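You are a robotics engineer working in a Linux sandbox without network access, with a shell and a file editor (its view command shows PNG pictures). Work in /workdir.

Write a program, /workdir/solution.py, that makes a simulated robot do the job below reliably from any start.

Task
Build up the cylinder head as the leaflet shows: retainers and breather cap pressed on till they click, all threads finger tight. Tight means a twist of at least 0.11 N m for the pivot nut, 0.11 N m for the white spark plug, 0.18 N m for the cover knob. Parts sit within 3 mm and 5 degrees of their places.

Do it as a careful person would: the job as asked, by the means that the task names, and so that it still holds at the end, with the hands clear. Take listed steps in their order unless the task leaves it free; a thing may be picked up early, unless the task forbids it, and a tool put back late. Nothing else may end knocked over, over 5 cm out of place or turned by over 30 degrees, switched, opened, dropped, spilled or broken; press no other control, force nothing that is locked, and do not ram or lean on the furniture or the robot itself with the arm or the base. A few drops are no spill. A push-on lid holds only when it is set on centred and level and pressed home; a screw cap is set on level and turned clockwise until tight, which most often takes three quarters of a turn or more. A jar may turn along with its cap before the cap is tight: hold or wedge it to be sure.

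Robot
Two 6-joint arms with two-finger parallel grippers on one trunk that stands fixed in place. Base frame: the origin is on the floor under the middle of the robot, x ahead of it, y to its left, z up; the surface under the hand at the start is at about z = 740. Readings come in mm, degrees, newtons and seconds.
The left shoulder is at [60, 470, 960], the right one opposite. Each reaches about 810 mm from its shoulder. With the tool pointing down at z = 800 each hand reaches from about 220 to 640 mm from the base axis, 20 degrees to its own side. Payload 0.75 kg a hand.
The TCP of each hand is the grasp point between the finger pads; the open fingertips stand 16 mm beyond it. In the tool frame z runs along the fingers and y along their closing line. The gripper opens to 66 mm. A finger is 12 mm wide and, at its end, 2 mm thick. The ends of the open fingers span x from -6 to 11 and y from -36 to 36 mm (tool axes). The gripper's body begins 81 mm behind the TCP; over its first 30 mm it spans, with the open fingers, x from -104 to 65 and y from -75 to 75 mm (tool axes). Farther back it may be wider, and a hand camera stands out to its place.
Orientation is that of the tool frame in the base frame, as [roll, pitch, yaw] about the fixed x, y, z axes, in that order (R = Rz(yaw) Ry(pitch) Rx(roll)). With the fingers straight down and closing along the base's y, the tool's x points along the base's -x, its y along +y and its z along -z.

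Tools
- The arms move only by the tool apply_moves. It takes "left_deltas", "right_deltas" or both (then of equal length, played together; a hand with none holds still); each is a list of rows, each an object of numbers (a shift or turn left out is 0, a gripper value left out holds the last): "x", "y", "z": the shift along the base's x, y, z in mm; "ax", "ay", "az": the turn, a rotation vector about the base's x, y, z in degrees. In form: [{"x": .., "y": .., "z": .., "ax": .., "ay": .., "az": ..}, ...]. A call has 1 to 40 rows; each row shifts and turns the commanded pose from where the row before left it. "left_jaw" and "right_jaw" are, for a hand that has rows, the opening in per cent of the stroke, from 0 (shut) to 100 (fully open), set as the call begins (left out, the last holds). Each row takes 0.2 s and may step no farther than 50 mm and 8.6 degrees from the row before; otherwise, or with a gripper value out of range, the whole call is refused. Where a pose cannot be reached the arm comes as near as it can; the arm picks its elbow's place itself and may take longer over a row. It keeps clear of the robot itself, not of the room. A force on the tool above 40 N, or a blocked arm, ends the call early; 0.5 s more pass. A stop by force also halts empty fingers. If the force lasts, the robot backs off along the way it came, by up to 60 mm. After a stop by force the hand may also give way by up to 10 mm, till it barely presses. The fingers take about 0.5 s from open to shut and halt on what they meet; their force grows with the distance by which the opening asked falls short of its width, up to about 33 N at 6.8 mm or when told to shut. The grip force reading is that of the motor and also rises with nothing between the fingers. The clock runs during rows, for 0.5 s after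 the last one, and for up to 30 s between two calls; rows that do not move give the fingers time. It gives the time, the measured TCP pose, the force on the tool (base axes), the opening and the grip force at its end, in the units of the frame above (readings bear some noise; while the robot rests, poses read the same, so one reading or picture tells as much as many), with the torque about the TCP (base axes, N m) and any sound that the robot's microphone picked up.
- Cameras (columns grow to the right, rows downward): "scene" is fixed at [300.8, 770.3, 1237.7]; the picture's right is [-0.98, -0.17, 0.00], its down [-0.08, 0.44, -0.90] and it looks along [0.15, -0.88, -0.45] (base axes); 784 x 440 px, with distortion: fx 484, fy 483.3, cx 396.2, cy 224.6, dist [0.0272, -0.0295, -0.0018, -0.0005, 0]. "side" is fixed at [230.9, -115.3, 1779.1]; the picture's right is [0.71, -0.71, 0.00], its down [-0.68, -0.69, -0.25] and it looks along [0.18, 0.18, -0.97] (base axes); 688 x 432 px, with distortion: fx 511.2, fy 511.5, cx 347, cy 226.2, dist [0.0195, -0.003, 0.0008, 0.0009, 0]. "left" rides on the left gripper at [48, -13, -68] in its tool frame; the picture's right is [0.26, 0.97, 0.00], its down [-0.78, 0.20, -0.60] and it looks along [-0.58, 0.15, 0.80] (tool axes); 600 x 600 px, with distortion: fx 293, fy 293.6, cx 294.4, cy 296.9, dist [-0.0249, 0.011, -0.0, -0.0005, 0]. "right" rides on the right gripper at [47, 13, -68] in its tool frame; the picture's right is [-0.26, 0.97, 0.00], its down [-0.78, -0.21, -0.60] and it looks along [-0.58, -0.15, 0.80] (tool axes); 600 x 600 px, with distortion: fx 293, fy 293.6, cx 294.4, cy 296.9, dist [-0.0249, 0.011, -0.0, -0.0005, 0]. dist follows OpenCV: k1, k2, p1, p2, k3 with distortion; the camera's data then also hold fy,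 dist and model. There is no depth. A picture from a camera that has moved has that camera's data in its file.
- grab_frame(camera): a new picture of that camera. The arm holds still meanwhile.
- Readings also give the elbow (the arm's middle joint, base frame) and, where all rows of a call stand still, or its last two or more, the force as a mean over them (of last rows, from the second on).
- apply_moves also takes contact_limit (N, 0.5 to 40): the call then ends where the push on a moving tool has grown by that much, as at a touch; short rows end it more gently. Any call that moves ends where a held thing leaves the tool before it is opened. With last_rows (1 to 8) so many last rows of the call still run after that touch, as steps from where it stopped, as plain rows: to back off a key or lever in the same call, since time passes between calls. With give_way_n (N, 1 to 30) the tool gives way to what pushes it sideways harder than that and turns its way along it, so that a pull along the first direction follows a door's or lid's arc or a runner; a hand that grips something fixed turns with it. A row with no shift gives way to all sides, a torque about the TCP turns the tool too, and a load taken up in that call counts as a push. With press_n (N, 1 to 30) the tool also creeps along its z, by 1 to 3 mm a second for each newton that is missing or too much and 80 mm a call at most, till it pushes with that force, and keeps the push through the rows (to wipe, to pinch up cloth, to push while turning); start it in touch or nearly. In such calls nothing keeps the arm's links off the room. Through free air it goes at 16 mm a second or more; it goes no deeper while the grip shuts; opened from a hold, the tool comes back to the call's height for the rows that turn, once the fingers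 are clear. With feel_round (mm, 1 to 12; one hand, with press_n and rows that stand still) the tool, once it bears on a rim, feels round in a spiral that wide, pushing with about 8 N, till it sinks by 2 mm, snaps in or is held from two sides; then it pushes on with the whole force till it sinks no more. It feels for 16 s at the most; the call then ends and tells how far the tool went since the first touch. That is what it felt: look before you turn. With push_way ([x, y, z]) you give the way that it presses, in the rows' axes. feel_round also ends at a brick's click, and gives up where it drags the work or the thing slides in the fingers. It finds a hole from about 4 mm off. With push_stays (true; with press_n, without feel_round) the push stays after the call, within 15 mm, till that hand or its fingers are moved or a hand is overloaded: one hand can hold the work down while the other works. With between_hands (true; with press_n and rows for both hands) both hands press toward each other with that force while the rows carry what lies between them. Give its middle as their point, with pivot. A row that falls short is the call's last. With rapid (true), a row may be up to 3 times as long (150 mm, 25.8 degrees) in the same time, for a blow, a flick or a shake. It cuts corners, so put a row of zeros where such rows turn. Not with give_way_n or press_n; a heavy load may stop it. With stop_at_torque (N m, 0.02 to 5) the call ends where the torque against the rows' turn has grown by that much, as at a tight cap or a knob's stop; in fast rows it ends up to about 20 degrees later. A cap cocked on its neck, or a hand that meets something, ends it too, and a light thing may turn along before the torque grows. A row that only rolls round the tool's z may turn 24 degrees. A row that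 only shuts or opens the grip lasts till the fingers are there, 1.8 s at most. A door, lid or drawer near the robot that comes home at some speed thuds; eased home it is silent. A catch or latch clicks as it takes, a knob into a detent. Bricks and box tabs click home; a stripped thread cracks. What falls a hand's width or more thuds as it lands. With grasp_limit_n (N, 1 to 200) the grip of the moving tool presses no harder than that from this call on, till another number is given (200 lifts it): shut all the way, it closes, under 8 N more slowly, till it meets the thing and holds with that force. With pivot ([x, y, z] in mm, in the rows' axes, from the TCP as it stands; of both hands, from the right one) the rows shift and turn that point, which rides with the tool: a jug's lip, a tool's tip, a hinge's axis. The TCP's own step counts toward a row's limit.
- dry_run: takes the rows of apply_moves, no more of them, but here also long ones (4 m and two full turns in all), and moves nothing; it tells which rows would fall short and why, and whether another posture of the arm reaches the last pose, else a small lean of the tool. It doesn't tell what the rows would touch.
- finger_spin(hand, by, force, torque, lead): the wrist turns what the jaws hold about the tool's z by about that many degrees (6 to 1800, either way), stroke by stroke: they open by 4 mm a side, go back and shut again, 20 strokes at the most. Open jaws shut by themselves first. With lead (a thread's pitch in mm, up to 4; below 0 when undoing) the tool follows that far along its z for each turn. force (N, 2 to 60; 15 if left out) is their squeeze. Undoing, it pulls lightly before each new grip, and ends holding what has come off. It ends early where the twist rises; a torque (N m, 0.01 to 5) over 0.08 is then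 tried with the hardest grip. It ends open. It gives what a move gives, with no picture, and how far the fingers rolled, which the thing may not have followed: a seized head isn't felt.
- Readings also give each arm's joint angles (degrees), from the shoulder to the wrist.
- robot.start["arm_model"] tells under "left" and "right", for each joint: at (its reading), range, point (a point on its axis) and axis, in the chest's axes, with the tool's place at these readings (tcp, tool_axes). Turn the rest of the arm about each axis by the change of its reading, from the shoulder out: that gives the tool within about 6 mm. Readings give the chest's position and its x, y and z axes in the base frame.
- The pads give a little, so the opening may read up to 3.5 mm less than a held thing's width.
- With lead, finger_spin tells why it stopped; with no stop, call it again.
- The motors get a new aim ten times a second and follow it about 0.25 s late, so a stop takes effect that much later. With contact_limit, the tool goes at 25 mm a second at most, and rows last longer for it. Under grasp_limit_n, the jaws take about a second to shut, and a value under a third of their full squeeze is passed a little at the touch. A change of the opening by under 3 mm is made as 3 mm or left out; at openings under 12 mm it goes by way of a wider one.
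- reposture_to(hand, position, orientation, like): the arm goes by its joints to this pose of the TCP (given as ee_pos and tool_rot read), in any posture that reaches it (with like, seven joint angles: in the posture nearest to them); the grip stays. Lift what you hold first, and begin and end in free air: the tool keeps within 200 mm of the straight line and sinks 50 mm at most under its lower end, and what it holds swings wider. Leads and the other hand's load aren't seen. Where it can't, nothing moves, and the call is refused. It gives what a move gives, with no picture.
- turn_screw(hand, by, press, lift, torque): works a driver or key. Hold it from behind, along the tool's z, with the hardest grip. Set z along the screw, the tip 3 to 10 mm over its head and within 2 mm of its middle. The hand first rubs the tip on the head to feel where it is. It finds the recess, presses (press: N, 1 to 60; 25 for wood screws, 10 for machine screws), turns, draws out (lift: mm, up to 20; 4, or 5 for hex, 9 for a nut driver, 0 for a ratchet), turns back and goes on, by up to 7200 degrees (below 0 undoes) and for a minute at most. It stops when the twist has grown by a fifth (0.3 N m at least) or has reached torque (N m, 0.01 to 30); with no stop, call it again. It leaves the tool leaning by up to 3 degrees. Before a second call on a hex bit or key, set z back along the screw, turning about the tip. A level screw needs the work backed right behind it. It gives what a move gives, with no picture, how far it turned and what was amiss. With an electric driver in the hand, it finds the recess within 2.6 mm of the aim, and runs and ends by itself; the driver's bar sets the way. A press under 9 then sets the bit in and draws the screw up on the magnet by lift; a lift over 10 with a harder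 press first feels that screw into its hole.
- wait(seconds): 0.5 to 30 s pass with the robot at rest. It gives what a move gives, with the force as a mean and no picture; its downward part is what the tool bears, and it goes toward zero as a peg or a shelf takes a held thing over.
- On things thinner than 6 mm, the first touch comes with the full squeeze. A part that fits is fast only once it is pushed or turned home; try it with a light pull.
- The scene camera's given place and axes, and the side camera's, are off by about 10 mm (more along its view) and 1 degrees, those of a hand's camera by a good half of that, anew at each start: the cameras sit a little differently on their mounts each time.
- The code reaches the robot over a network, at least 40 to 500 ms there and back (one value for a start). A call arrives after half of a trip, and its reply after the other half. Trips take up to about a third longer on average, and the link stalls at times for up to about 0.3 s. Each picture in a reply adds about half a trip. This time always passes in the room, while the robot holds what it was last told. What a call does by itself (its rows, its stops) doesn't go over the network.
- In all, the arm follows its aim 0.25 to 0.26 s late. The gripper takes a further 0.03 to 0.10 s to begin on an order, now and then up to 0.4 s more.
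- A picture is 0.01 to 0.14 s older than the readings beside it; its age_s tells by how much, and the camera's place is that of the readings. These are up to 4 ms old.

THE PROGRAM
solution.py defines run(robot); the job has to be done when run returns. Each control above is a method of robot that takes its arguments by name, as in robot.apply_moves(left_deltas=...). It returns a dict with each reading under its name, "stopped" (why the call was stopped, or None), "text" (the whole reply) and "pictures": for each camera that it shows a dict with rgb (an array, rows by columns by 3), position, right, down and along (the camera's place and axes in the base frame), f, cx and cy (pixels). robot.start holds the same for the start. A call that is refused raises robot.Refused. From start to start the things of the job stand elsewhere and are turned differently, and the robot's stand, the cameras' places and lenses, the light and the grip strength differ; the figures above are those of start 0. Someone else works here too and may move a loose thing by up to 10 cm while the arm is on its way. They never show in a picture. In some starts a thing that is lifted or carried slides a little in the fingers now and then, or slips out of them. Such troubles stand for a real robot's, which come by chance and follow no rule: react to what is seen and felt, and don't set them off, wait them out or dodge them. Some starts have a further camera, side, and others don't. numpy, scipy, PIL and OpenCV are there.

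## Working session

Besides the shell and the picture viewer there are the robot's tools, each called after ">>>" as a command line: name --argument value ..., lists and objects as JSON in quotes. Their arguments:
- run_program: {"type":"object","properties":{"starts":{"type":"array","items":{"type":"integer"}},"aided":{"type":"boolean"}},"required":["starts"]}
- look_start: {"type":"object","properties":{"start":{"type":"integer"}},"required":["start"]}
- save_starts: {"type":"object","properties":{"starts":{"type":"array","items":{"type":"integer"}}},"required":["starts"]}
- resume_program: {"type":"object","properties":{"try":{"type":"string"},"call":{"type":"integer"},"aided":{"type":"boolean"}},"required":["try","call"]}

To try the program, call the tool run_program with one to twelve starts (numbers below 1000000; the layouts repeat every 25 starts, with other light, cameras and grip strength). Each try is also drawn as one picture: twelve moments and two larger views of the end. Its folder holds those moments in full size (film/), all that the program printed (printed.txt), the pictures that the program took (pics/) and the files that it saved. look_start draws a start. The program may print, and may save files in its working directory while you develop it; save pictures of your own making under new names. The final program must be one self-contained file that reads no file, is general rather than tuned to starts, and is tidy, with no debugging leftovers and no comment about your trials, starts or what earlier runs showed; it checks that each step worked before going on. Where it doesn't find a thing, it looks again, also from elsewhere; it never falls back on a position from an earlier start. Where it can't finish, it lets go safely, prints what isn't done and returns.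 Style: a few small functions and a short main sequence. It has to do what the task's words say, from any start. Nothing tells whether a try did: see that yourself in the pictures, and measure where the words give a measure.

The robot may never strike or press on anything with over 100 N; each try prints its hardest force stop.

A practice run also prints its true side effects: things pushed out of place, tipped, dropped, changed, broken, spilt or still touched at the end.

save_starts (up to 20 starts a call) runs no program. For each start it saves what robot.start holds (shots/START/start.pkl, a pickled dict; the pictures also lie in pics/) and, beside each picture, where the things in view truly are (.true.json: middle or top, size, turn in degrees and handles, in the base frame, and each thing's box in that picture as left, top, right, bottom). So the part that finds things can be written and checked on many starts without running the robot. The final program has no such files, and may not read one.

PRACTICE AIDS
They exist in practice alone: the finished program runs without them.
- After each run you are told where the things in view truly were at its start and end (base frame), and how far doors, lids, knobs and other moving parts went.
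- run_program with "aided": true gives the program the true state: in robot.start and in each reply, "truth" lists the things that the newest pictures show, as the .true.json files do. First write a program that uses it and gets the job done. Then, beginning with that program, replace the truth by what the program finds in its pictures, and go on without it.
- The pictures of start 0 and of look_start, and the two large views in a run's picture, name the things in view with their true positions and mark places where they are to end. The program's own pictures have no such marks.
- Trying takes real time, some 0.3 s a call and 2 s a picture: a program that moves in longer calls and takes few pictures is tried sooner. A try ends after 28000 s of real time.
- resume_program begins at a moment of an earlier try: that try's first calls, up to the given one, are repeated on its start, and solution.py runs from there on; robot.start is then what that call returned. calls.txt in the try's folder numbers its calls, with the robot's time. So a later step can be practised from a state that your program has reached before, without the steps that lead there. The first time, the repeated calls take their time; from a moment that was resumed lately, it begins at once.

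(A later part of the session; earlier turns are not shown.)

```bash
cd /workdir && cat src/find.py
```

```text
from parts import *

# ---------------------------------------------------------------- finding things

BOARD_COLOUR = np.float32([0.5, 0.72, 0.637])
SHEET = pose((0, 0, -BOARD_THICK), np.c_[-Y, (0.5, 0, 0.866), (-0.866, 0, 0.5)])
SHEET_REDS = np.vstack([ring(9, 0, (-36, 66), 8), ring(8, 0, (83, 147), 8), ring(16, 0, (121, 55), 12)])
SHEET_EDGES = Shape([prism(plate((420, 300), 0, -2, (0, 152)), 0)], [plate((69, 67), 0, 0, (121, 48))], step=4)
STAND = np.vstack([apply(SHEET, SHEET_EDGES.corners), plate((1, 440), 0, -BOARD_THICK, (190, 0))])


def depth_map(picture, solids):
    """For each pixel its ray, and how deep in the picture that meets one of the solids."""
    height, width = picture.rgb.shape[:2]
    grid = np.float32(np.mgrid[1.5:width:4, 1.5:height:4].T)
    matrix = np.vstack([np.c_[np.diag(picture.focal), picture.centre], Z])
    flat = cv2.undistortPoints(grid.reshape(-1, 1, 2), matrix, picture.dist)[:, 0]
    rays = np.c_[flat, np.ones(len(flat))] @ picture.pose[:3, :3].T
    depth = np.min([entry(solid, picture.pose[:3, 3], rays) for solid in solids] + [np.full(len(rays), 3000)], 0)
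    return (cv2.resize(np.float32(a).reshape(*grid.shape[:2], -1), (width, height)) for a in (rays, depth))


def ground(picture, rays):
    """Masks of the pixels that should show bare board and bare table."""
    eye = picture.pose[:3, 3]
    reach = [(eye[2] - z) / np.maximum(-rays[..., 2], 1e-3) for z in (0, -BOARD_THICK)]
    top, low = ((np.abs(eye[:2] + rays[..., :2] * t[..., None] - BOARD_MIDDLE) - np.divide(BOARD_SIZE, 2)).max(2) for t in reach)
    free = cv2.erode(np.uint8(picture.depth > reach[0] - 1), np.ones((3, 3))) > 0
    return free & (top < -1), free & (top > 1) & (low > 1) & (low < 170) & (picture.depth < reach[1] + 5)


def log_colour(picture, board):
    """Colour in logarithms, balanced on the board's green, or on the grey of the room where that isn't in view."""
    rgb = cv2.GaussianBlur(np.float32(picture.rgb), (0, 0), 1) + 4
    green = rgb[..., 1] > 1.2 * rgb[..., 0]
    grey = 1.4 * np.percentile(rgb[~green][::7], 70, axis=0)
    green &= rgb[..., 1] / grey[1] > np.maximum(rgb[..., 2] / grey[2], 0.15)
    green &= board if (green & board).sum() > 500 else green
    return np.log(rgb / (np.median(rgb[green], 0) / BOARD_COLOUR if green.sum() > 500 else grey))


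def study(picture, solids):
    """Note, for each pixel, how far off the known things are and how much it looks like each of the parts' colours."""
    rays, picture.depth = depth_map(picture, solids + picture.hands)
    board, table = ground(picture, rays)
    colour = log_colour(picture, board)
    red, blue = colour[..., 0] - colour[..., 1], colour[..., 2] - colour[..., 1]
    odd = colour - board[..., None] * np.log(BOARD_COLOUR)
    off_hue = np.hypot(odd[..., 0] - odd[..., 1], odd[..., 2] - odd[..., 1])
    bare, light = board | table, 0
    for blur, spread in ((75, 1.0), (37, 0.3), (25, 0.15)):
        weight = np.float32(bare * np.exp(-(off_hue / 0.12) ** 2 - ((odd[..., 1] - light) / spread) ** 2))
        total, count = (cv2.blur(cv2.blur(a, (blur, blur)), (blur, blur)) for a in (weight * odd[..., 1], weight))
        light = (total + 0.01 * light) / (count + 0.01)
    shade = colour[..., 1] - light
    glare = board & (unit(rays)[..., 2] < -0.93) & (np.hypot(red, blue) < 0.17) & (shade < 0.25)
    maps = [cv2.dilate((blue - 0.17) / 0.1, np.ones((3, 3))), np.minimum((-blue - 0.3) / 0.12, (0.27 - red) / 0.07),
            np.min([(red - 0.19) / 0.06, (0.45 - red) / 0.06, (-blue - 0.18) / 0.08], 0), (red - 0.42) / 0.2,
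            np.where(glare & (shade > -0.75), 0.4, bare * np.minimum((-shade - 0.65) / 0.25, (0.28 - np.abs(red - 0.03)) / 0.08)),
            bare * np.minimum((shade - np.where(board, -0.2, 0.03)) / 0.1, (0.22 - np.hypot(red, blue)) / 0.08)]
    unusual = np.maximum(off_hue / 0.12, np.abs(odd[..., 1] - light) / 0.17) - 1
    maps.append(bare * np.maximum(np.minimum(unusual, -np.max(maps[YELLOW:BLACK], 0)), -0.6))
    picture.tints = np.clip(maps, -1, 1).astype(np.float16)
    picture.tints[:WHITE, picture.rgb.min(2) > 235] = 0


def hide(picture, solids):
    """Take what these solids cover out of a studied picture."""
    _, depth = depth_map(picture, solids)
    covered = cv2.dilate(np.uint8(depth < picture.depth), np.ones((3, 3))) > 0
    picture.depth = np.minimum(picture.depth, depth)
    picture.tints[:, covered] = np.minimum(picture.tints[:, covered], 0)


def spot(picture, points):
    """Pixels of points in the camera's frame, their rows and columns, and whether nothing known hides them."""
    uv = picture.pixels(points)
    u, v = (np.clip(np.rint(uv[..., k]).astype(int), 0, picture.rgb.shape[1 - k] - 1) for k in (0, 1))
    inside = (np.abs(uv[..., 0] - u) < 1) & (np.abs(uv[..., 1] - v) < 1) & (points[..., 2] > 15)
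    return uv, v, u, inside & (points[..., 2] < picture.depth[v, u] + 4)


def find_leaflet(pictures):
    """The pose of the leaflet's foot, from its red drawings; None where they don't show."""
    frames = np.array([pose((x, y, 0), turn(yaw * Z)) for x in range(140, 271, 10) for y in range(-200, 201, 10) for yaw in range(-18, 19, 3)])
    score = 0
    for picture in pictures:
        _, v, u, seen = spot(picture, apply_each(inv(picture.pose) @ frames @ SHEET, SHEET_REDS))
        score = score + (seen * np.float32(picture.tints[RED, v, u])).mean(1)

    def place(x):
        return frames[score.argmax()] @ nudge((8 * x[0], 8 * x[1], 0, 0, 0, 3 * x[2]))

    x, _, _ = fit([(p, SHEET_EDGES) for p in pictures], lambda x: [inv(p.pose) @ place(x) @ SHEET for p in pictures], np.zeros(3), (14, 8, 4))
    return place(x) if score.max() > 0.4 else None


def resting(kind, places, turns):
    """Poses with the part's middle over each place, set down on what is there, and by how much each would rock."""
    frames = np.tile(np.eye(4), (len(places), 1, 1))
    frames[:, :3, :3] = turns
    frames[:, :3, 3] = np.c_[places, np.zeros(len(places))] - turns @ kind.middle
    points = apply_each(frames, kind.hull)
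    gap = points[..., 2] - floor_height(points)
    frames[:, 2, 3] -= gap.min(1)
    gap -= gap.min(1, keepdims=True)
    lever = points[..., :2] - apply_each(frames, kind.middle + [kind.weight * Z])[..., :2]
    rock = np.max([np.where(lever @ way[:2] > -1, gap, 99).min(1) for way in ring(1, 0, sides=6)], 0)
    return frames, rock


def settled(kind, frame):
    """The pose into which a part falls from this one, on flat ground."""
    up = frame[2, :3]
    ups = [like[:3, :3] @ rest[2] * (1.4 if rest is kind.rests[0] else 1) for like in kind.alike(np.eye(4)) for rest in kind.rests]
    near = max(ups, key=lambda other: other @ up)
    rotation = frame[:3, :3] @ turn(unit(np.cross(near, up)) * angle(near, up))
    return resting(kind, apply(frame, kind.middle)[None, :2], rotation[None])[0][0]


def likeness(picture, kind, frames, blur):
    """For each pose the evidence in a picture, from -1 to 1, and how much of the part would show."""
    views, skin, rows = inv(picture.pose) @ frames, kind.sketch.skin, kind.sketch.rows
    eyes = inv(views)[:, :3, 3]

    def facing(points, normals):
        return eyes @ normals.T - (points * normals).sum(1)

    def mean(values, weights):
        return np.bincount(n, values * weights, len(frames)) / (np.bincount(n, weights, len(frames)) + 1e-9)

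    area = facing(skin[:, :3], skin[:, 3:6])
    n, k = np.nonzero(area > 0)
    _, v, u, seen = spot(picture, apply_each(views, skin[:, :3])[n, k])
    colour, shown = (mean(seen * a, area[n, k]) for a in (picture.tints[kind.tints[skin[k, 6].astype(int)], v, u], 1))
    f1, f2 = (facing(rows[:, :3], rows[:, i:i + 3]) > 0 for i in (6, 9))
    n, k = np.nonzero((f1 != f2) | (f1 & (rows[:, 12] != Shape.SMOOTH)))
    points, ways = np.einsum("nij,nkj->kni", views[n, :3, :3], rows[k, :6].reshape(-1, 2, 3))
    uv, _, _, seen = spot(picture, points + views[n, :3, 3])
    miss = picture.misfit(uv, picture.pixels(points + ways + views[n, :3, 3]) - uv)
    scale = 1.5 + blur * picture.focal[0] / views[n, 2, 3].clip(30)
    return (colour + mean(seen * (1 - 2 * np.minimum(miss / scale, 1)), rows[k, 13])) / 2, shown


def evidence(pictures, kind, frames, blur):
    """Mean likeness over the pictures, in which the nearer count more."""
    total, weight = np.zeros(len(frames)), 0.4
    for picture in pictures:
        near = 150 / np.maximum(norm(frames[:, :3, 3] - picture.pose[:3, 3], axis=1), 120)
        like, shown = likeness(picture, kind, frames, blur)
        total, weight = total + near * like, weight + near * shown
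    return total / weight


def sightings(pictures, kind, middle, reach):
    """Places round a middle where, seen from above, the colours lie as the part's would; best first."""
    grid = np.dstack(np.meshgrid(*[np.arange(m - r, m + r + 1, 2.0) for m, r in zip(middle, reach)], indexing="ij"))
    points = np.dstack([grid, floor_height(grid) + min(kind.breadth / 2.5, 30)])
    total, count = 0, 0.4
    for picture in pictures:
        _, v, u, seen = spot(picture, apply(inv(picture.pose), points))
        total, count = total + seen * np.float32(picture.tints[:, v, u]), count + seen
    votes, skin, half, score = np.float32(total / count), kind.shape.skin, int(kind.size / 4) + 1, -1
    for yaw in range(0, 360, 15):
        cells = np.rint((skin[:, :3] - kind.middle) @ (turn(yaw * Z) @ kind.rests[0])[:2].T / 2).astype(int) + half
        stamps = np.zeros((len(votes), 2 * half + 1, 2 * half + 1), np.float32)
        stamps[kind.tints[skin[:, 6].astype(int)], cells[:, 0], cells[:, 1]] = 1
        score = np.maximum(score, sum(cv2.filter2D(votes[k], -1, stamps[k] / stamps.sum(), borderType=cv2.BORDER_CONSTANT) for k in set(kind.tints)))
    peaks = (score >= cv2.dilate(score, np.ones((9, 9)))) & (score > 0.03)
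    found = []
    for place in grid[peaks][np.argsort(-score[peaks])]:
        if all(norm(place - other) > kind.size / 6 + 10 for other in found):
            found.append(place)
    return found


def best_views(pictures, point, count=3):
    def worth(picture):
        points = apply(inv(picture.pose), point + ring(12, 3, sides=8))
        return spot(picture, points)[3].mean() / norm(points[0])

    return [picture for picture in sorted(pictures, key=worth, reverse=True)[:count] if worth(picture) > 0]


def climb(pictures, kind, places, turns, blurs, keep):
    """Random hill climbing from each of these poses, of which fewer go on at each stage."""
    rng, propped = np.random.default_rng(0), 25 if kind.size > 45 else 7
    for blur, count in zip(blurs, keep):
        tries = max(5, 200 // len(places))
        kin = np.repeat(np.arange(len(places)), tries)
        shake = blur * rng.normal(size=(len(kin), 5)) * rng.choice((0, 0.3, 1), (len(kin), 5))
        shake[::tries] = 0
        places, turns = places[kin] + 0.7 * shake[:, :2], Rotation.from_rotvec(shake[:, 2:] * 3 / kind.size) * turns[kin]
        frames, rock = resting(kind, places, turns.as_matrix())
        usual = np.abs(frames[:, 2, 2] - kind.rests[0][2, 2]) < 0.4
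        score = evidence(pictures, kind, frames, blur) - np.minimum(rock / (propped + 10 * blur), 3 / propped) + 0.04 * usual
        best = score.reshape(-1, tries).argmax(1) + np.arange(0, len(kin), tries)
        best = best[np.argsort(-score[best])[:count]]
        places, turns = places[best], turns[best]
    return score[best[0]], frames[best[0]]


def match(pictures, kind, place):
    """The evidence for the part lying about there, and its likeliest pose."""
    pictures = best_views(pictures, np.r_[place, floor_height(place) + 5])
    leans = (0, 0.35, -0.35) if np.ptp(floor_height(place + ring(kind.size / 2, 0)[:, :2])) else (0,)
    turns = Rotation.from_matrix([turn(yaw * Z) @ turn(np.degrees(lean) * np.cross(Z, rest @ kind.long) + 0) @ rest
                                  for rest in kind.rests for lean in leans for yaw in range(0, 360, 20)])
    places = np.tile(place, (len(turns), 1))
    score, frame = climb(pictures, kind, places, turns, np.geomspace(2 + kind.size / 25, 1, 6), (40, 24, 12, 6, 3, 1))
    return compare(pictures, kind, frame) if score > -0.1 else (score, frame)


def compare(pictures, kind, frame):
    """The likeliest of a pose and those that look much like it: end for end, or rolled over."""
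    if kind in (COVER, GASKET):
        changes = [turn(yaw * Z) for yaw in range(0, 360, 90)]
    else:
        rolls = range(0, 360, 90) if kind.turns < 3 else range(0, 360 // kind.turns, 20)
        changes = [turn(flip * Y) @ turn(roll * kind.long) for flip in (0, 180) for roll in rolls]
    shifts = np.outer(np.array([0, -1, 1]) * min(kind.size / 6, 10), frame[:3, :3] @ kind.long)
    places = np.repeat(apply(frame, kind.middle) + shifts, len(changes), 0)[:, :2]
    turns = Rotation.from_matrix(np.tile(frame[:3, :3] @ changes, (len(shifts), 1, 1)))
    return climb(pictures, kind, places, turns, (2.5, 2, 1.4, 1, 0.6), (12, 6, 3, 2, 1))


def filled(picture):
    """A picture that shows only the springs, as solid blots."""
    colour, blots = log_colour(picture, False), np.zeros_like(picture.rgb)
    blue = cv2.morphologyEx(np.uint8(colour[..., 2] - colour[..., 1] > 0.2), cv2.MORPH_OPEN, np.ones((2, 2)))
    for outline in cv2.findContours(cv2.morphologyEx(blue, cv2.MORPH_CLOSE, np.ones((9, 9))), cv2.RETR_EXTERNAL, cv2.CHAIN_APPROX_SIMPLE)[0]:
        cv2.fillConvexPoly(blots, cv2.convexHull(outline), (200, 200, 200))
    return picture.repainted(blots)


def refit(kind, frame, pictures, spread, axes=None, wide=False):
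    """A pose near `frame` fitted to the pictures' edges, and the share of them that were found.

    How large the part seems tells little of how far off it is, so its scale is left free.
    """
    middle = pose(kind.middle)
    axes = pose(apply(frame, kind.middle)) if axes is None else axes
    views, x = [(filled(picture) if kind.coiled else picture, kind.shape) for picture in pictures], np.zeros(7)

    def at(x):
        return axes @ nudge(x[:6] * spread) @ inv(axes) @ frame

    def place(x):
        scaled = at(x) @ middle @ pose(rotation=np.eye(3) * (1 + x[6] * min(0.05, 1.5 / kind.size))) @ inv(middle)
        return [inv(picture.pose) @ scaled for picture in pictures]

    if wide:
        x = search(views, place, x, np.geomspace(25, 3, 9))
    x, _, share = fit(views, place, x, (8, 5, 3, 2))
    return kind.nearest(at(x), frame), share


def track(kind, frame, pictures, spread, leeway, usual=0.75, axes=None):
    """Like refit; but where less than the usual share is found, the part may have shifted by the leeway. Tells whether it has."""
    near = refit(kind, frame, pictures, spread, axes)
    far = refit(kind, frame, pictures, leeway, axes, wide=True) if near[1] < usual - 0.1 else near
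    return (*far, True) if far[1] > max(near[1] + 0.1 / len(pictures), 0.5) else (*near, False)


def polish(kind, frame, pictures):
    """Like refit, for a resting part; one that stands on flat ground is set dead level."""
    axis = frame[:3, 2]
    up = Z if kind is ROCKER else Z * np.sign(axis[2])
    level = angle(axis, up) < 14 and (kind is GASKET or not np.ptp(floor_height(apply(frame, kind.hull))))
    if level:
        frame = about(apply(frame, kind.middle), unit(np.cross(axis, up)) * angle(axis, up)) @ frame
    for _ in range(2):
        frame = resting(kind, apply(frame, kind.middle)[None, :2], frame[None, :3, :3])[0][0]
        frame, share = refit(kind, frame, pictures, (2, 2, 0.1, 0.05, 0.05, 8) if level else (2, 2, 0.3, 3, 3, 5))
    if kind.turns > 6 and not level:
        frame = frame @ pose(rotation=turn(bearing(frame[2, :2]) * Z))
    return frame, share


def decide(kind, frame, pictures):
    """The best of a pose and its twins, each polished; one that lies as such parts do has a head start."""
    def worth(frame):
        usual = min(abs(frame[2, 2] - rest[2, 2]) for rest in kind.rests) < 0.5
        support = np.concatenate([picture.support(kind.shape, inv(picture.pose) @ frame) for picture in pictures] + [[0]])
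        return support.mean() + evidence(pictures, kind, frame[None], 0.6)[0] + 0.11 * usual

    centre = kind.shape.skin[:, :3].mean(0)
    fits = [polish(kind, frame @ about(centre, 180 * axis), pictures) for axis in (0 * X, *kind.twins)]
    return max(fits, key=lambda found: worth(found[0]))


def overlap(a, b):
    """Whether two (kind, pose) take up the same room."""
    return any((depth_outside(moved(k1.shape.solids, f1), apply(f2, k2.sketch.skin[:, :3])) < 2).mean() > 0.25
               for (k1, f1), (k2, f2) in ((a, b), (b, a)))


def allot(leads, wanted):
    """Of the (evidence, kind, pose) leads those that fit together best, at most as many of each kind as are wanted."""
    if not leads:
        return []
    rows = [[lead[1] is kind for lead in leads] for kind in wanted]
    clashes = [np.isin(np.arange(len(leads)), pair) for pair in itertools.combinations(range(len(leads)), 2)
               if overlap(leads[pair[0]][1:], leads[pair[1]][1:])]
    limits = LinearConstraint(np.array(rows + clashes, float), 0, [*wanted.values()] + [1] * len(clashes))
    worth = [score * kind.size ** 0.25 for score, kind, _ in leads]
    chosen = milp(-np.array(worth), constraints=limits, integrality=1, bounds=(0, 1)).x > 0.5
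    return sorted(itertools.compress(leads, chosen), key=lambda lead: -lead[0])


class Scene:
    """What stands where, as far as it is known."""

    GROUPS = [COVER], [GASKET], [SPRING, NUT, CAP], [KNOB, PLUG, ROCKER, RETAINER, ROD]
    LOOKALIKES = {NUT: CAP, RETAINER: KNOB}

    def __init__(self, deck):
        self.fixtures, self.parts, self.refuted = fixtures(), parts_list(), []
        self.table, self.tub, self.deck, self.stand = TABLE, TUB, deck, STAND * (1, 1.6, 1) + 170 * X
        self.home, self.leaflet_found = np.eye(4), False    # home: where the board stood at first

    @property
    def furniture(self):
        return [faces(corners) for corners in (self.table, self.tub, self.deck)]

    @property
    def leaflet(self):
        return faces(self.stand)

    def follow(self, motion):
        """The board has made this motion; what touches the table has stayed behind."""
        back = inv(motion)
        self.home, self.refuted = back @ self.home, []
        self.table, self.tub, self.deck, self.stand = (apply(back, corners) for corners in (self.table, self.tub, self.deck, self.stand))
        for part in self.parts:
            if part.pose is not None and part.kind.lowest(part.pose) < 3 - BOARD_THICK:
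                part.pose, part.sure = settled(part.kind, back @ part.pose), False

    def relief(self, *but):
        bodies = [body for part in self.parts if part not in but for body in part.bodies()]
        return Relief([*self.fixtures.bodies, *RIDGES, self.tub, self.deck, self.stand, *bodies])

    def part_solids(self, *but):
        return [solid for part in self.parts if part not in but for solid in part.solids()]

    def screens(self, *but):
        return [*self.fixtures.solids, *map(faces, RIDGES), self.leaflet, *self.part_solids(*but)]

    def obstacles(self, *but):
        return self.screens(*but) + self.furniture

    def screen(self, picture, part):
        """Note in a picture all that may hide this part."""
        picture.blind = moved(picture.hands + self.screens(part), inv(picture.pose))

    def take_in(self, cover):
        """Once the cover is on, the cameras go by it, and what goes into it follows it."""
        self.fixtures, cover.fixture = fixtures(cover.bodies(), [apply(cover.pose, rim) for rim in cover.kind.rims]), True
        for part in self.parts[self.parts.index(cover) + 1:]:
            part.goal = pose((cover.pose @ inv(cover.goal) @ part.goal)[:3, 3])

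    def place_leaflet(self, pictures):
        for picture in pictures:
            picture.blind = moved(picture.hands + self.fixtures.solids, inv(picture.pose))
            study(picture, self.fixtures.solids + self.furniture)
        found = find_leaflet(pictures)
        if found is not None:
            self.stand, self.leaflet_found = apply(found, STAND), True

    def leads(self, kind, pictures, places, least):
        """Evidence, kind and pose for each place at which such a part may lie."""
        for place in places:
            score, frame = match(pictures, kind, place)
            middle = apply(frame, kind.middle)
            if score > 0 and (floor_height(middle) >= 0 or middle[0] > self.table[:, 0].min()):
                frame, share = decide(kind, frame, best_views(pictures, middle))
                doubts = sum(other is kind and norm(middle - where) < 15 for other, where in self.refuted)
                doubts += 2 * (self.leaflet_found and depth_outside([self.leaflet], apply(frame, kind.hull)).min() < -7)
                doubts += 9 * any(overlap((kind, frame), (part.kind, part.pose)) for part in self.parts if part.perched)
                note("lead", kind, frame, score, share)  # dev
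                score = (score + 0.4 * (share - 0.7)) * 0.6 ** doubts
                if score > least:
                    yield score, kind, frame

    def locate(self, parts, pictures, middle=(20, 0), reach=(255, 450), hints=(), least=0.02):
        """Look for these parts in the pictures; one that isn't there is left without a pose."""
        for part in parts:
            part.lose()
        for picture in pictures:
            study(picture, [*self.fixtures.solids, *self.furniture, self.leaflet])
            hide(picture, self.part_solids())
            self.screen(picture, None)
        for group in self.GROUPS:
            wanted, leads = Counter(part.kind for part in parts if part.kind in group), []
            for kind, count in wanted.items():
                places = sightings(pictures, kind, middle, reach)[:2 if hints else 4 + count]
                leads += self.leads(kind, pictures, [*hints, *places], least)
            for score, kind, frame in allot(leads, wanted):
                part = next(part for part in parts if part.kind is kind and part.pose is None)
                part.pose = frame
                part.score = score  # dev
                for picture in pictures:
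                    hide(picture, part.solids())

    def shows(self, part, picture, frame, share):
        """Whether a fit that found this share of the edges is borne out by the picture's colours and clearer edges."""
        study(picture, self.obstacles(part))
        like, shown = likeness(picture, part.kind, frame[None], 1)
        return share + 2 * like[0] / max(shown[0], 0.1) > 0.5

    def refute(self, part):
        """What was taken for this part may be something else."""
        part.lose()
        self.refuted.append((part.kind, part.last_seen))

    def relocate(self, part, pictures, reach, hints=()):
        """Look for a part round where it was last seen, minding that a lookalike may be what lies there."""
        part.lose()
        rivals = {other: other.pose for other in self.parts
                  if other.kind is self.LOOKALIKES.get(part.kind) and not other.perched and not other.sure}
        self.locate([part, *rivals], pictures, part.last_seen[:2], (reach, reach), hints, least=0.12 if floor_height(part.last_seen) >= 0 else 0.07)
        for other, former in rivals.items():
            other.pose = other.pose if part.pose is None and other.pose is not None else former

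    def confirm(self, part, picture):
        """Check in a close picture that the part lies where and how it was believed to."""
        kind, former = part.kind, part.pose
        if part.perched or part.sure:
            sink, rock = (0.3, 1) if part.perched else (0.1, 0.3)
            part.pose, share, _ = track(kind, former, [picture], (1, 1, sink, rock, rock, 3), (5, 5, 12 * sink, 8 * rock, 8 * rock, 15))
            if not self.shows(part, picture, part.pose, share):
                self.refute(part)
        else:
            self.relocate(part, [picture], 20 + kind.size / 2, [part.middle()[:2]])
            part.sure = part.pose is not None and norm(turn_vector(inv(former) @ kind.nearest(part.pose, former))) < 35
            if not part.sure:
                part.lose()
        return part.pose is not None
```

```bash
cd /workdir && sed -n 1,70p src/plan.py; cat dev/harness.py; cat tools/st2.sh; cat tools/p1.py; nproc; free -g
```

```text
from arm import *

# ---------------------------------------------------------------- choosing grips

HOVER, STEEPEST = 50, 56
AWKWARD = 50    # cost of a grasp from which it is worth moving the board
ASTRAY = 43     # how far from its place the board may be left
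# The tool's pose in the part's frame as the fingers come, and when they have squared the part up.
Grasp = namedtuple("Grasp", "tool hold width gap fee")
Ends = namedtuple("Ends", "poses fees lift lean final turning", defaults=[False])     # where a part may be let go
Plan = namedtuple("Plan", "cost arm start grasp ends", defaults=(np.inf, None, None, None, None))


def leaning(frame, lean, spot=PAD):
    """The tool pointing down a frame's z, with a spot of it at the origin; a positive lean lowers the camera."""
    return frame @ pose(rotation=turn(-lean * Y) @ DOWN) @ pose(-spot)


def spun(frame, count=24):
    """A pose turned step by step clockwise round its z."""
    return np.array([frame @ pose(rotation=turn(-360 * k / count * Z)) for k in range(count)])


def span(kind, tools, margin):
    """How wide the fingers must be, at each of these poses in the part's frame, to keep a margin from it."""
    skin = kind.shape.skin[:, :3]
    x, y, z = apply_each(inv(tools), np.vstack([skin[::1 + len(skin) // 700], kind.hull])).transpose(2, 0, 1)
    back = (15 - z).clip(0)
    swept = (z < 15 + margin) & (x > -1.3 - 0.36 * back - margin) & (x < 8.4 + 0.19 * back + margin) & (np.abs(y) < 45)
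    return 2 * (np.where(swept, np.abs(y) - 0.1 * back, 0).max(1) + margin)


@cache
def grasps(kind, askew=False):
    """The ways to take a part in which both fingers bite, and touch it only where they should; as one Grasp of arrays."""
    leans = np.array([leaning(np.eye(4), lean, PAD + back * Z) for back in (0, 2.2, 4.5) for lean in range(-180, 180, 9)])
    slants = (0, 10, -10, 20, -20, 32, -32, 46, -46, 60, -60)
    skews = list(itertools.product(slants[:5], [0], slants) if kind.turns < 3 else itertools.product(slants, [0], [0]))
    found = []
    for grip in kind.grips:
        holds = grip.frame @ leans
        snug = np.flatnonzero(span(kind, holds, 0) < grip.width + 4)
        pads = np.array([[(x, side * (grip.width / 2 - 3), z) for x in (0, 3.5, 7) for z in (13.8, 11)] for side in (1, -1)])
        for skew in skews if askew else skews[:1]:
            tools = grip.frame @ pose(rotation=turn(skew)) @ leans[snug]
            bite = np.max([depth_outside(kind.shape.solids, apply_each(tools, pad)).min(1) for pad in pads], 0)
            gaps = span(kind, tools, 1.5).clip(grip.width + 3)
            fees = grip.fee + 50 * np.tanh(norm(skew) / 45) ** 2 + abs(skew[0]) / 3 + np.take((0, 3, 9), snug // 40) + 12 * (bite + 1).clip(0)
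            for k, more in itertools.product(np.flatnonzero((bite < 0.3) & (gaps < STROKE - 4)), (9, 4)):
                found.append((tools[k], holds[snug[k]], grip.width, min(gaps[k] + more, STROKE), fees[k]))
    return Grasp(*map(np.array, zip(*found)))


def strain(arm, tools, lift=HOVER, lean=STEEPEST):
    """How awkward each pose is for the arm, which must be able to rise from it and may lean that far."""
    costs, tilt = np.full(len(tools), np.inf), angle(tools[:, :3, 2], -Z)
    k = np.flatnonzero((tilt < lean + 0.5) & (norm(tools[:, :3, 3] - HAND * tools[:, :3, 2] - arm.cal.base()[:3, 3], axis=1) < 620))
    if len(k):
        q, high = arm.joints(np.vstack([tools[k], lifted(tools[k], lift)])).reshape(2, -1, 6)
        free = allowed(q, 5) & allowed(high, 3) & (np.abs(q - high).max(1) < 50)
        k, q, elbow = k[free], q[free], np.minimum(q, high + 6)[free, 2]
        overhead = angle(tools[k, :3, :3] @ (PAD - arm.mount[:3, 3]), -Z)
        costs[k] = (np.maximum(50 - elbow, 0) / 12) ** 2 + (q[:, 3] / 70) ** 2 + (26 / q[:, 4]) ** 4 + (q[:, 5] / 130) ** 4
        costs[k] += 25 * (tools[k, 2, :3] @ arm.mount[:3, 2] > 0.15)    # the camera would see no fixtures
        costs[k] += (tilt[k] / 22) ** 2 + 3 * np.exp(-(overhead / 15) ** 2) + np.abs(q - arm.q).sum(1) / 150 + 6 * np.sin(q @ arm.whim) ** 2
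    return costs


def cramp(relief, tools, gaps):
    """How near the hand comes to things on its way down to each of these poses."""
"""Dev wrapper: runs job.py with logging, state saving and resuming. Config in dev/config.py."""
import sys,pickle,time,os,traceback,io; sys.path[:0]=['/workdir/src','/workdir/dev']
import job
from job import *
from rec import Rec
np.set_printoptions(suppress=True,linewidth=250,precision=1)
NAMES={'valve spring':SPRING,'spring retainer':RETAINER,'push rod':ROD,'rocker arm':ROCKER,'pivot nut':NUT,'white spark plug':PLUG,'cork gasket':GASKET,'rocker cover':COVER,'cover knob':KNOB,'breather cap':CAP}
KINDS={k.name:k for k in NAMES.values()}
class W: first=0;log=None;robot=None;H=None;team=None;t0=time.time();pics={}
def ncalls(): return W.first+sum(e['name']!='note' for e in W.robot.log)
def simtime():
    for e in W.robot.log[::-1]:
        if e['name']!='note' and 'time_s' in e['reply']: return e['reply']['time_s']
    return 0
def say(*a):
    if W.log is None: W.log=open('log.txt','w')
    print(ncalls(),*a,file=W.log,flush=True)
def things(t): return t['things'] if isinstance(t,dict) else (t or [])
def truth():
    for e in W.robot.log[::-1]:
        if e['name']=='grab_frame': return things(e['reply'].get('truth'))
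    return things(W.robot.start.get('truth'))
def head():
    for t in truth():
        if 'head' in t['name'] and 'cyl' in t['name']: W.H=np.r_[t['centre'][:2],750];W.yaw=t['yaw']+90
def work(c): return turn(-getattr(W,'yaw',0)*Z)@(np.array(c)-W.H)
def told(kind,frame):
    if W.H is None or frame is None: return ''
    at=apply(frame,kind.middle);c=[t for t in truth() if NAMES.get(t['name']) is kind]
    if not c: return '|unseen'
    t=min(c,key=lambda t:norm(work(t['centre'])-at));return f"|true {work(t['centre'])} err {at-work(t['centre'])} yaw {(t['yaw']+270)%360-180:.0f} tilt {t['tilt']}"
def show(p): return 'None' if p is None else f"{p[:3,3]} tilt {angle(p[:3,2],Z):.1f} yaw {bearing(p[:,0]):.0f}"
def state(arm):
    r,s=arm.reply,arm.side
    return f"F {r[s+'_force']} T {r[s+'_wrist_torque']} gap {arm.gap} {(r['stopped'] or '')[:90]} {(r.get('heard') or '')[:40]}"
def lean_of(g): return round(np.degrees(np.arctan2(-g.tool[2,0],-g.tool[2,2])))
def short(part): return part.kind.name.split()[-1]
class P(pickle.Pickler):
    def persistent_id(s,o):
        if isinstance(o,Kind): return ('kind',o.name)
        if o is W.robot: return ('robot',)
        if isinstance(o,Shape): return ('fix',)
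        if isinstance(o,np.ndarray) and o.size>100000: return ('none',)
class U(pickle.Unpickler):
    def persistent_load(s,p): return KINDS[p[1]] if p[0]=='kind' else W.robot if p[0]=='robot' else fixtures() if p[0]=='fix' else None
def save(team):
    with open(f'state_{ncalls()}.pkl','wb') as f: P(f).dump((ncalls(),W.H,team))
class Late(BaseException): pass
def hook(tag,*a):
    if tag=='step' and time.time()-W.t0>W.limit: save(a[0]);raise Late
    try: head();hook_(tag,*a)
    except Exception: say('hook error',tag,traceback.format_exc())
def hook_(tag,*a):
    if tag=='lead': pass
    elif tag=='watch': say('  watch',a[0].side,None if a[1] is None else (a[1]@a[0].mount-a[2])[:3,3])
    elif tag in('rocker','straight'): say('  '+tag,f'yaw {a[1]:.1f} {a[2]:.2f}',told(ROCKER,a[0].pose))
    elif tag=='look':
        arm,p,part=a
        W.robot.note(pose=p.pose,seat=arm.cal.seat(),tool=arm.tool,gap=arm.gap,share=p.share,hold=arm.hold if arm.held else None,held=arm.held and arm.held.kind.name,side=arm.side,
                     parts=[(q.kind.name,q.pose) for q in arm.scene.parts if q.pose is not None and q is not arm.held],call=ncalls(),q=arm.q)
        if p.share<.66: say('  weak look',arm.side,p.share)
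    elif tag=='step':
        team,part=a;save(team);W.robot.save();say(f'== {short(part)}#{team.scene.parts.index(part)} placed={part.placed} t={simtime():.0f} real={time.time()-W.t0:.0f} cpu={time.process_time():.0f}')
    elif tag in('survey','search'):
        say(tag)
        for q in a[0].scene.parts if tag=='survey' else a[1:]:
            if not q.perched: say('   ',short(q),show(q.pose),f"{getattr(q,'score',0):.2f}")
    elif tag=='plan':
        part,plan=a;say(' plan',short(part),plan.arm.side,f'cost {plan.cost:.0f} lean {lean_of(plan.grasp)} w {plan.grasp.width} gap {plan.grasp.gap} final {plan.ends.final} tilt {angle((plan.start@plan.grasp.tool)[:3,2],-Z):.0f}')
    elif tag in('confirm','aside'): part=a[0];say(' '+tag,show(part.pose),f"{getattr(part,'score',0):.2f}",told(part.kind,part.pose))
    elif tag=='near': part,share,miss=a;say('  near',f'{share:.2f} miss {miss}',told(part.kind,part.pose))
    elif tag=='gauge':
        arm,share,slid,npic=a;d=inv(arm.grasp)@arm.hold
        W.robot.note(hold=arm.hold,call=ncalls())
        say('  gauge',f'{share:.2f}/{npic}','SLID' if slid else '',show(arm.load),f'dhold {d[:3,3]} {turn_vector(d)} gap {arm.gap}',told(arm.held.kind,arm.load))
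    elif tag=='inspect': part,share=a;say(' inspect',f'{share:.2f}',part.placed,show(part.pose),told(part.kind,part.pose))
    elif tag=='setback': say('!! SETBACK',short(a[1]),str(a[2])[:110],state(a[0].active),'' if isinstance(a[2],Setback) else traceback.format_exc())
    elif tag=='stroke': arm,part,tools=a;say(' stroke',arm.side,15*(len(tools)-1),f'lean {angle(tools[0][:3,2],-Z):.0f}',arm.joints(part.pose@tools[0]),arm.joints(part.pose@tools[-1]))
    elif tag=='tight': say(' tight',show(a[2]),f'{a[3]:.2f}',a[1].done,told(a[1].kind,a[2]))
    else: say('  '+tag,*[f'{apply(x.tool,PAD)} roll {x.q[5]:.1f} '+state(x) if isinstance(x,Arm) else told(x.kind,x.pose) if isinstance(x,Part) else round(x,2) if isinstance(x,float) else x for x in a])
HOOK[0]=hook;job.print=lambda *a:None
def run(robot):
    C=dict(globals());exec(open('/workdir/dev/config.py').read(),C)
    W.robot=robot=Rec(robot);W.limit=60*C.get('LIMIT',70)
    try:
        if C.get('RESUME'):
            W.first,W.H,team=U(open('/workdir/runs/%s/state_%d.pkl'%C['RESUME'],'rb')).load();robot.note(first=W.first)
            r=robot.wait(seconds=.5)
            for a in team.arms: a.read(r)
        else:
            head();team=Team(robot);team.set_out();survey(team)
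        W.team=team
        if 'script' in C: return C['script'](team)
        parts=team.scene.parts
        for n,p in enumerate(parts):
            if C.get('ONLY') and n not in C['ONLY']: p.done=True
        if not C.get('RESUME'):
            with suppress(Setback): make_room(team,[p for p in parts if not p.done])
        build(team)
        save(team);team.stand_clear()
        left=[short(p) for p in parts if not p.done];say(f'END t={simtime():.0f} real={time.time()-W.t0:.0f} not done:',left);print('not done',left)
    except Late: say('LATE');print('late')
    except Exception: say(traceback.format_exc());print(traceback.format_exc()[-600:])
    finally: robot.save()
export OMP_NUM_THREADS=1 OPENBLAS_NUM_THREADS=1; cd /workdir
(timeout 550 python3 tools/stub.py $1 $2 > v/a.txt 2>&1 & timeout 550 python3 tools/stub.py $3 $4 > v/b.txt 2>&1; wait)
tail -n 8 v/a.txt; tail -n 8 v/b.txt
for s in $1 $3; do echo "-- $s"; grep -A8 "hook error\|Traceback" /tmp/stub/x_start$s/log.txt | tail -n 20; grep "SETBACK" /tmp/stub/x_start$s/log.txt | sed 's/ F \[.*//; s/^[0-9]* !! SETBACK//' | sort | uniq -c; done
"""offline planning over layouts with found poses"""
import sys; sys.path[:0]=['/workdir/tools']
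from surv import *
from job import *
KINDS={k.name:k for k in NAMES.values()}
FOUND={**pickle.load(open('/workdir/v/foundA.pkl','rb')),**pickle.load(open('/workdir/v/foundB.pkl','rb'))}
def team_for(L):
    T,H=start_truth(L);work=pose(H);S=Scene(apply(inv(work),prism(plate((500,1500),0,-250,(-110,0)),-120)+(60,0,960)));S.stand=FOUND[L][1]
    for name,f,sc,ok,t in FOUND[L][0]:
        p=next(p for p in S.parts if p.kind.name==name and p.pose is None);p.pose=f
    arms=[]
    for s in('left','right'):
        a=Arm.__new__(Arm);a.side=s;a.shoulder=shoulder(s);a.mount=MOUNT[s];a.scene=S;a.cal=Calibration(pose(-a.shoulder)@work,a.mount);a.q=np.array([-10*np.sign(a.shoulder[1]),-25,125,0,70,0]);a.whim=np.zeros(6);a.held=None;arms.append(a)
    arms[0].mate,arms[1].mate=arms[::-1]
    for a in arms: a.parked=True;a.gap=66
    return arms,S,H
def lean_of(g): return round(np.degrees(np.arctan2(-g.tool[2,0],-g.tool[2,2])))
if __name__=='__main__':
  for L in map(int,sys.argv[1:]):
    arms,S,H=team_for(L);o=[];t0=time.time()
    for part in S.parts:
        k=part.kind;w=k.name.split()[-1][:3]+':'
        try:
            for n in range(4):
                plan=choose(arms,S,part);c,j=giving(plan.arm,S.relief(part),plan.ends,plan.grasp.hold,plan.grasp.width);end=plan.ends.poses[j]
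                w+=f"{plan.arm.side[0]}{plan.cost:.0f}/{lean_of(plan.grasp)}"+(f"~{norm(turn_vector(inv(plan.grasp.tool)@plan.grasp.hold)):.0f}" if np.abs(plan.grasp.tool-plan.grasp.hold).max()>.01 else '')+('' if plan.ends.final else f"({end[0,3]:.0f},{end[1,3]:.0f},{angle(end[:3,2],Z):.0f})>")
                if plan.ends.final:
                    if k is GASKET: w+=f"d{end[2,3]-98:.0f}"
                    break
                rest=min(k.rests,key=lambda r:norm(r[2]-end[2,:3]) if k.turns<3 else min(abs(r[2,2]-e[2,2]) for e in k.alike(end)));best=None
                up=end[2,:3];want=rest[2] if k.turns<3 else (np.sign(up[2])*Z if abs(rest[2,2])>.9 else unit(up*(1,1,0)))
                fix=turn(unit(np.cross(want,up))*angle(want,up));part.pose=resting(k,apply(end,k.middle)[None,:2],(end[:3,:3]@fix)[None])[0][0];part.perched=False
            part.pose=lifted(part.goal,k.loose);part.perched=True
            if k.thread: a,T=stroke(arms,S,part);w+=f" s{a.side[0]}{15*(len(T)-1)}/{angle(T[0][:3,2],-Z):.0f}"
            if k.click:
                tools=np.vstack([leaning(spun(lifted(part.pose,k.click[0])),lean,FINGER_EDGE) for lean in range(9,50,8)]);a,t=approach(arms,S.relief(part),tools,k.click[1]);w+=f" p{angle(t[:3,2],-Z):.0f}" if a else ' NOPRESS'
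        except Setback as e: w+=' !!'+str(e)
        part.pose=part.goal;part.perched=True;o.append(w)
    print(L,H[:2],' '.join(o),f'{time.time()-t0:.0f}s',flush=True)
2
               total        used        free      shared  buff/cache   available
Mem:               3           0           3           0           0           3
Swap:              0           0           0
```

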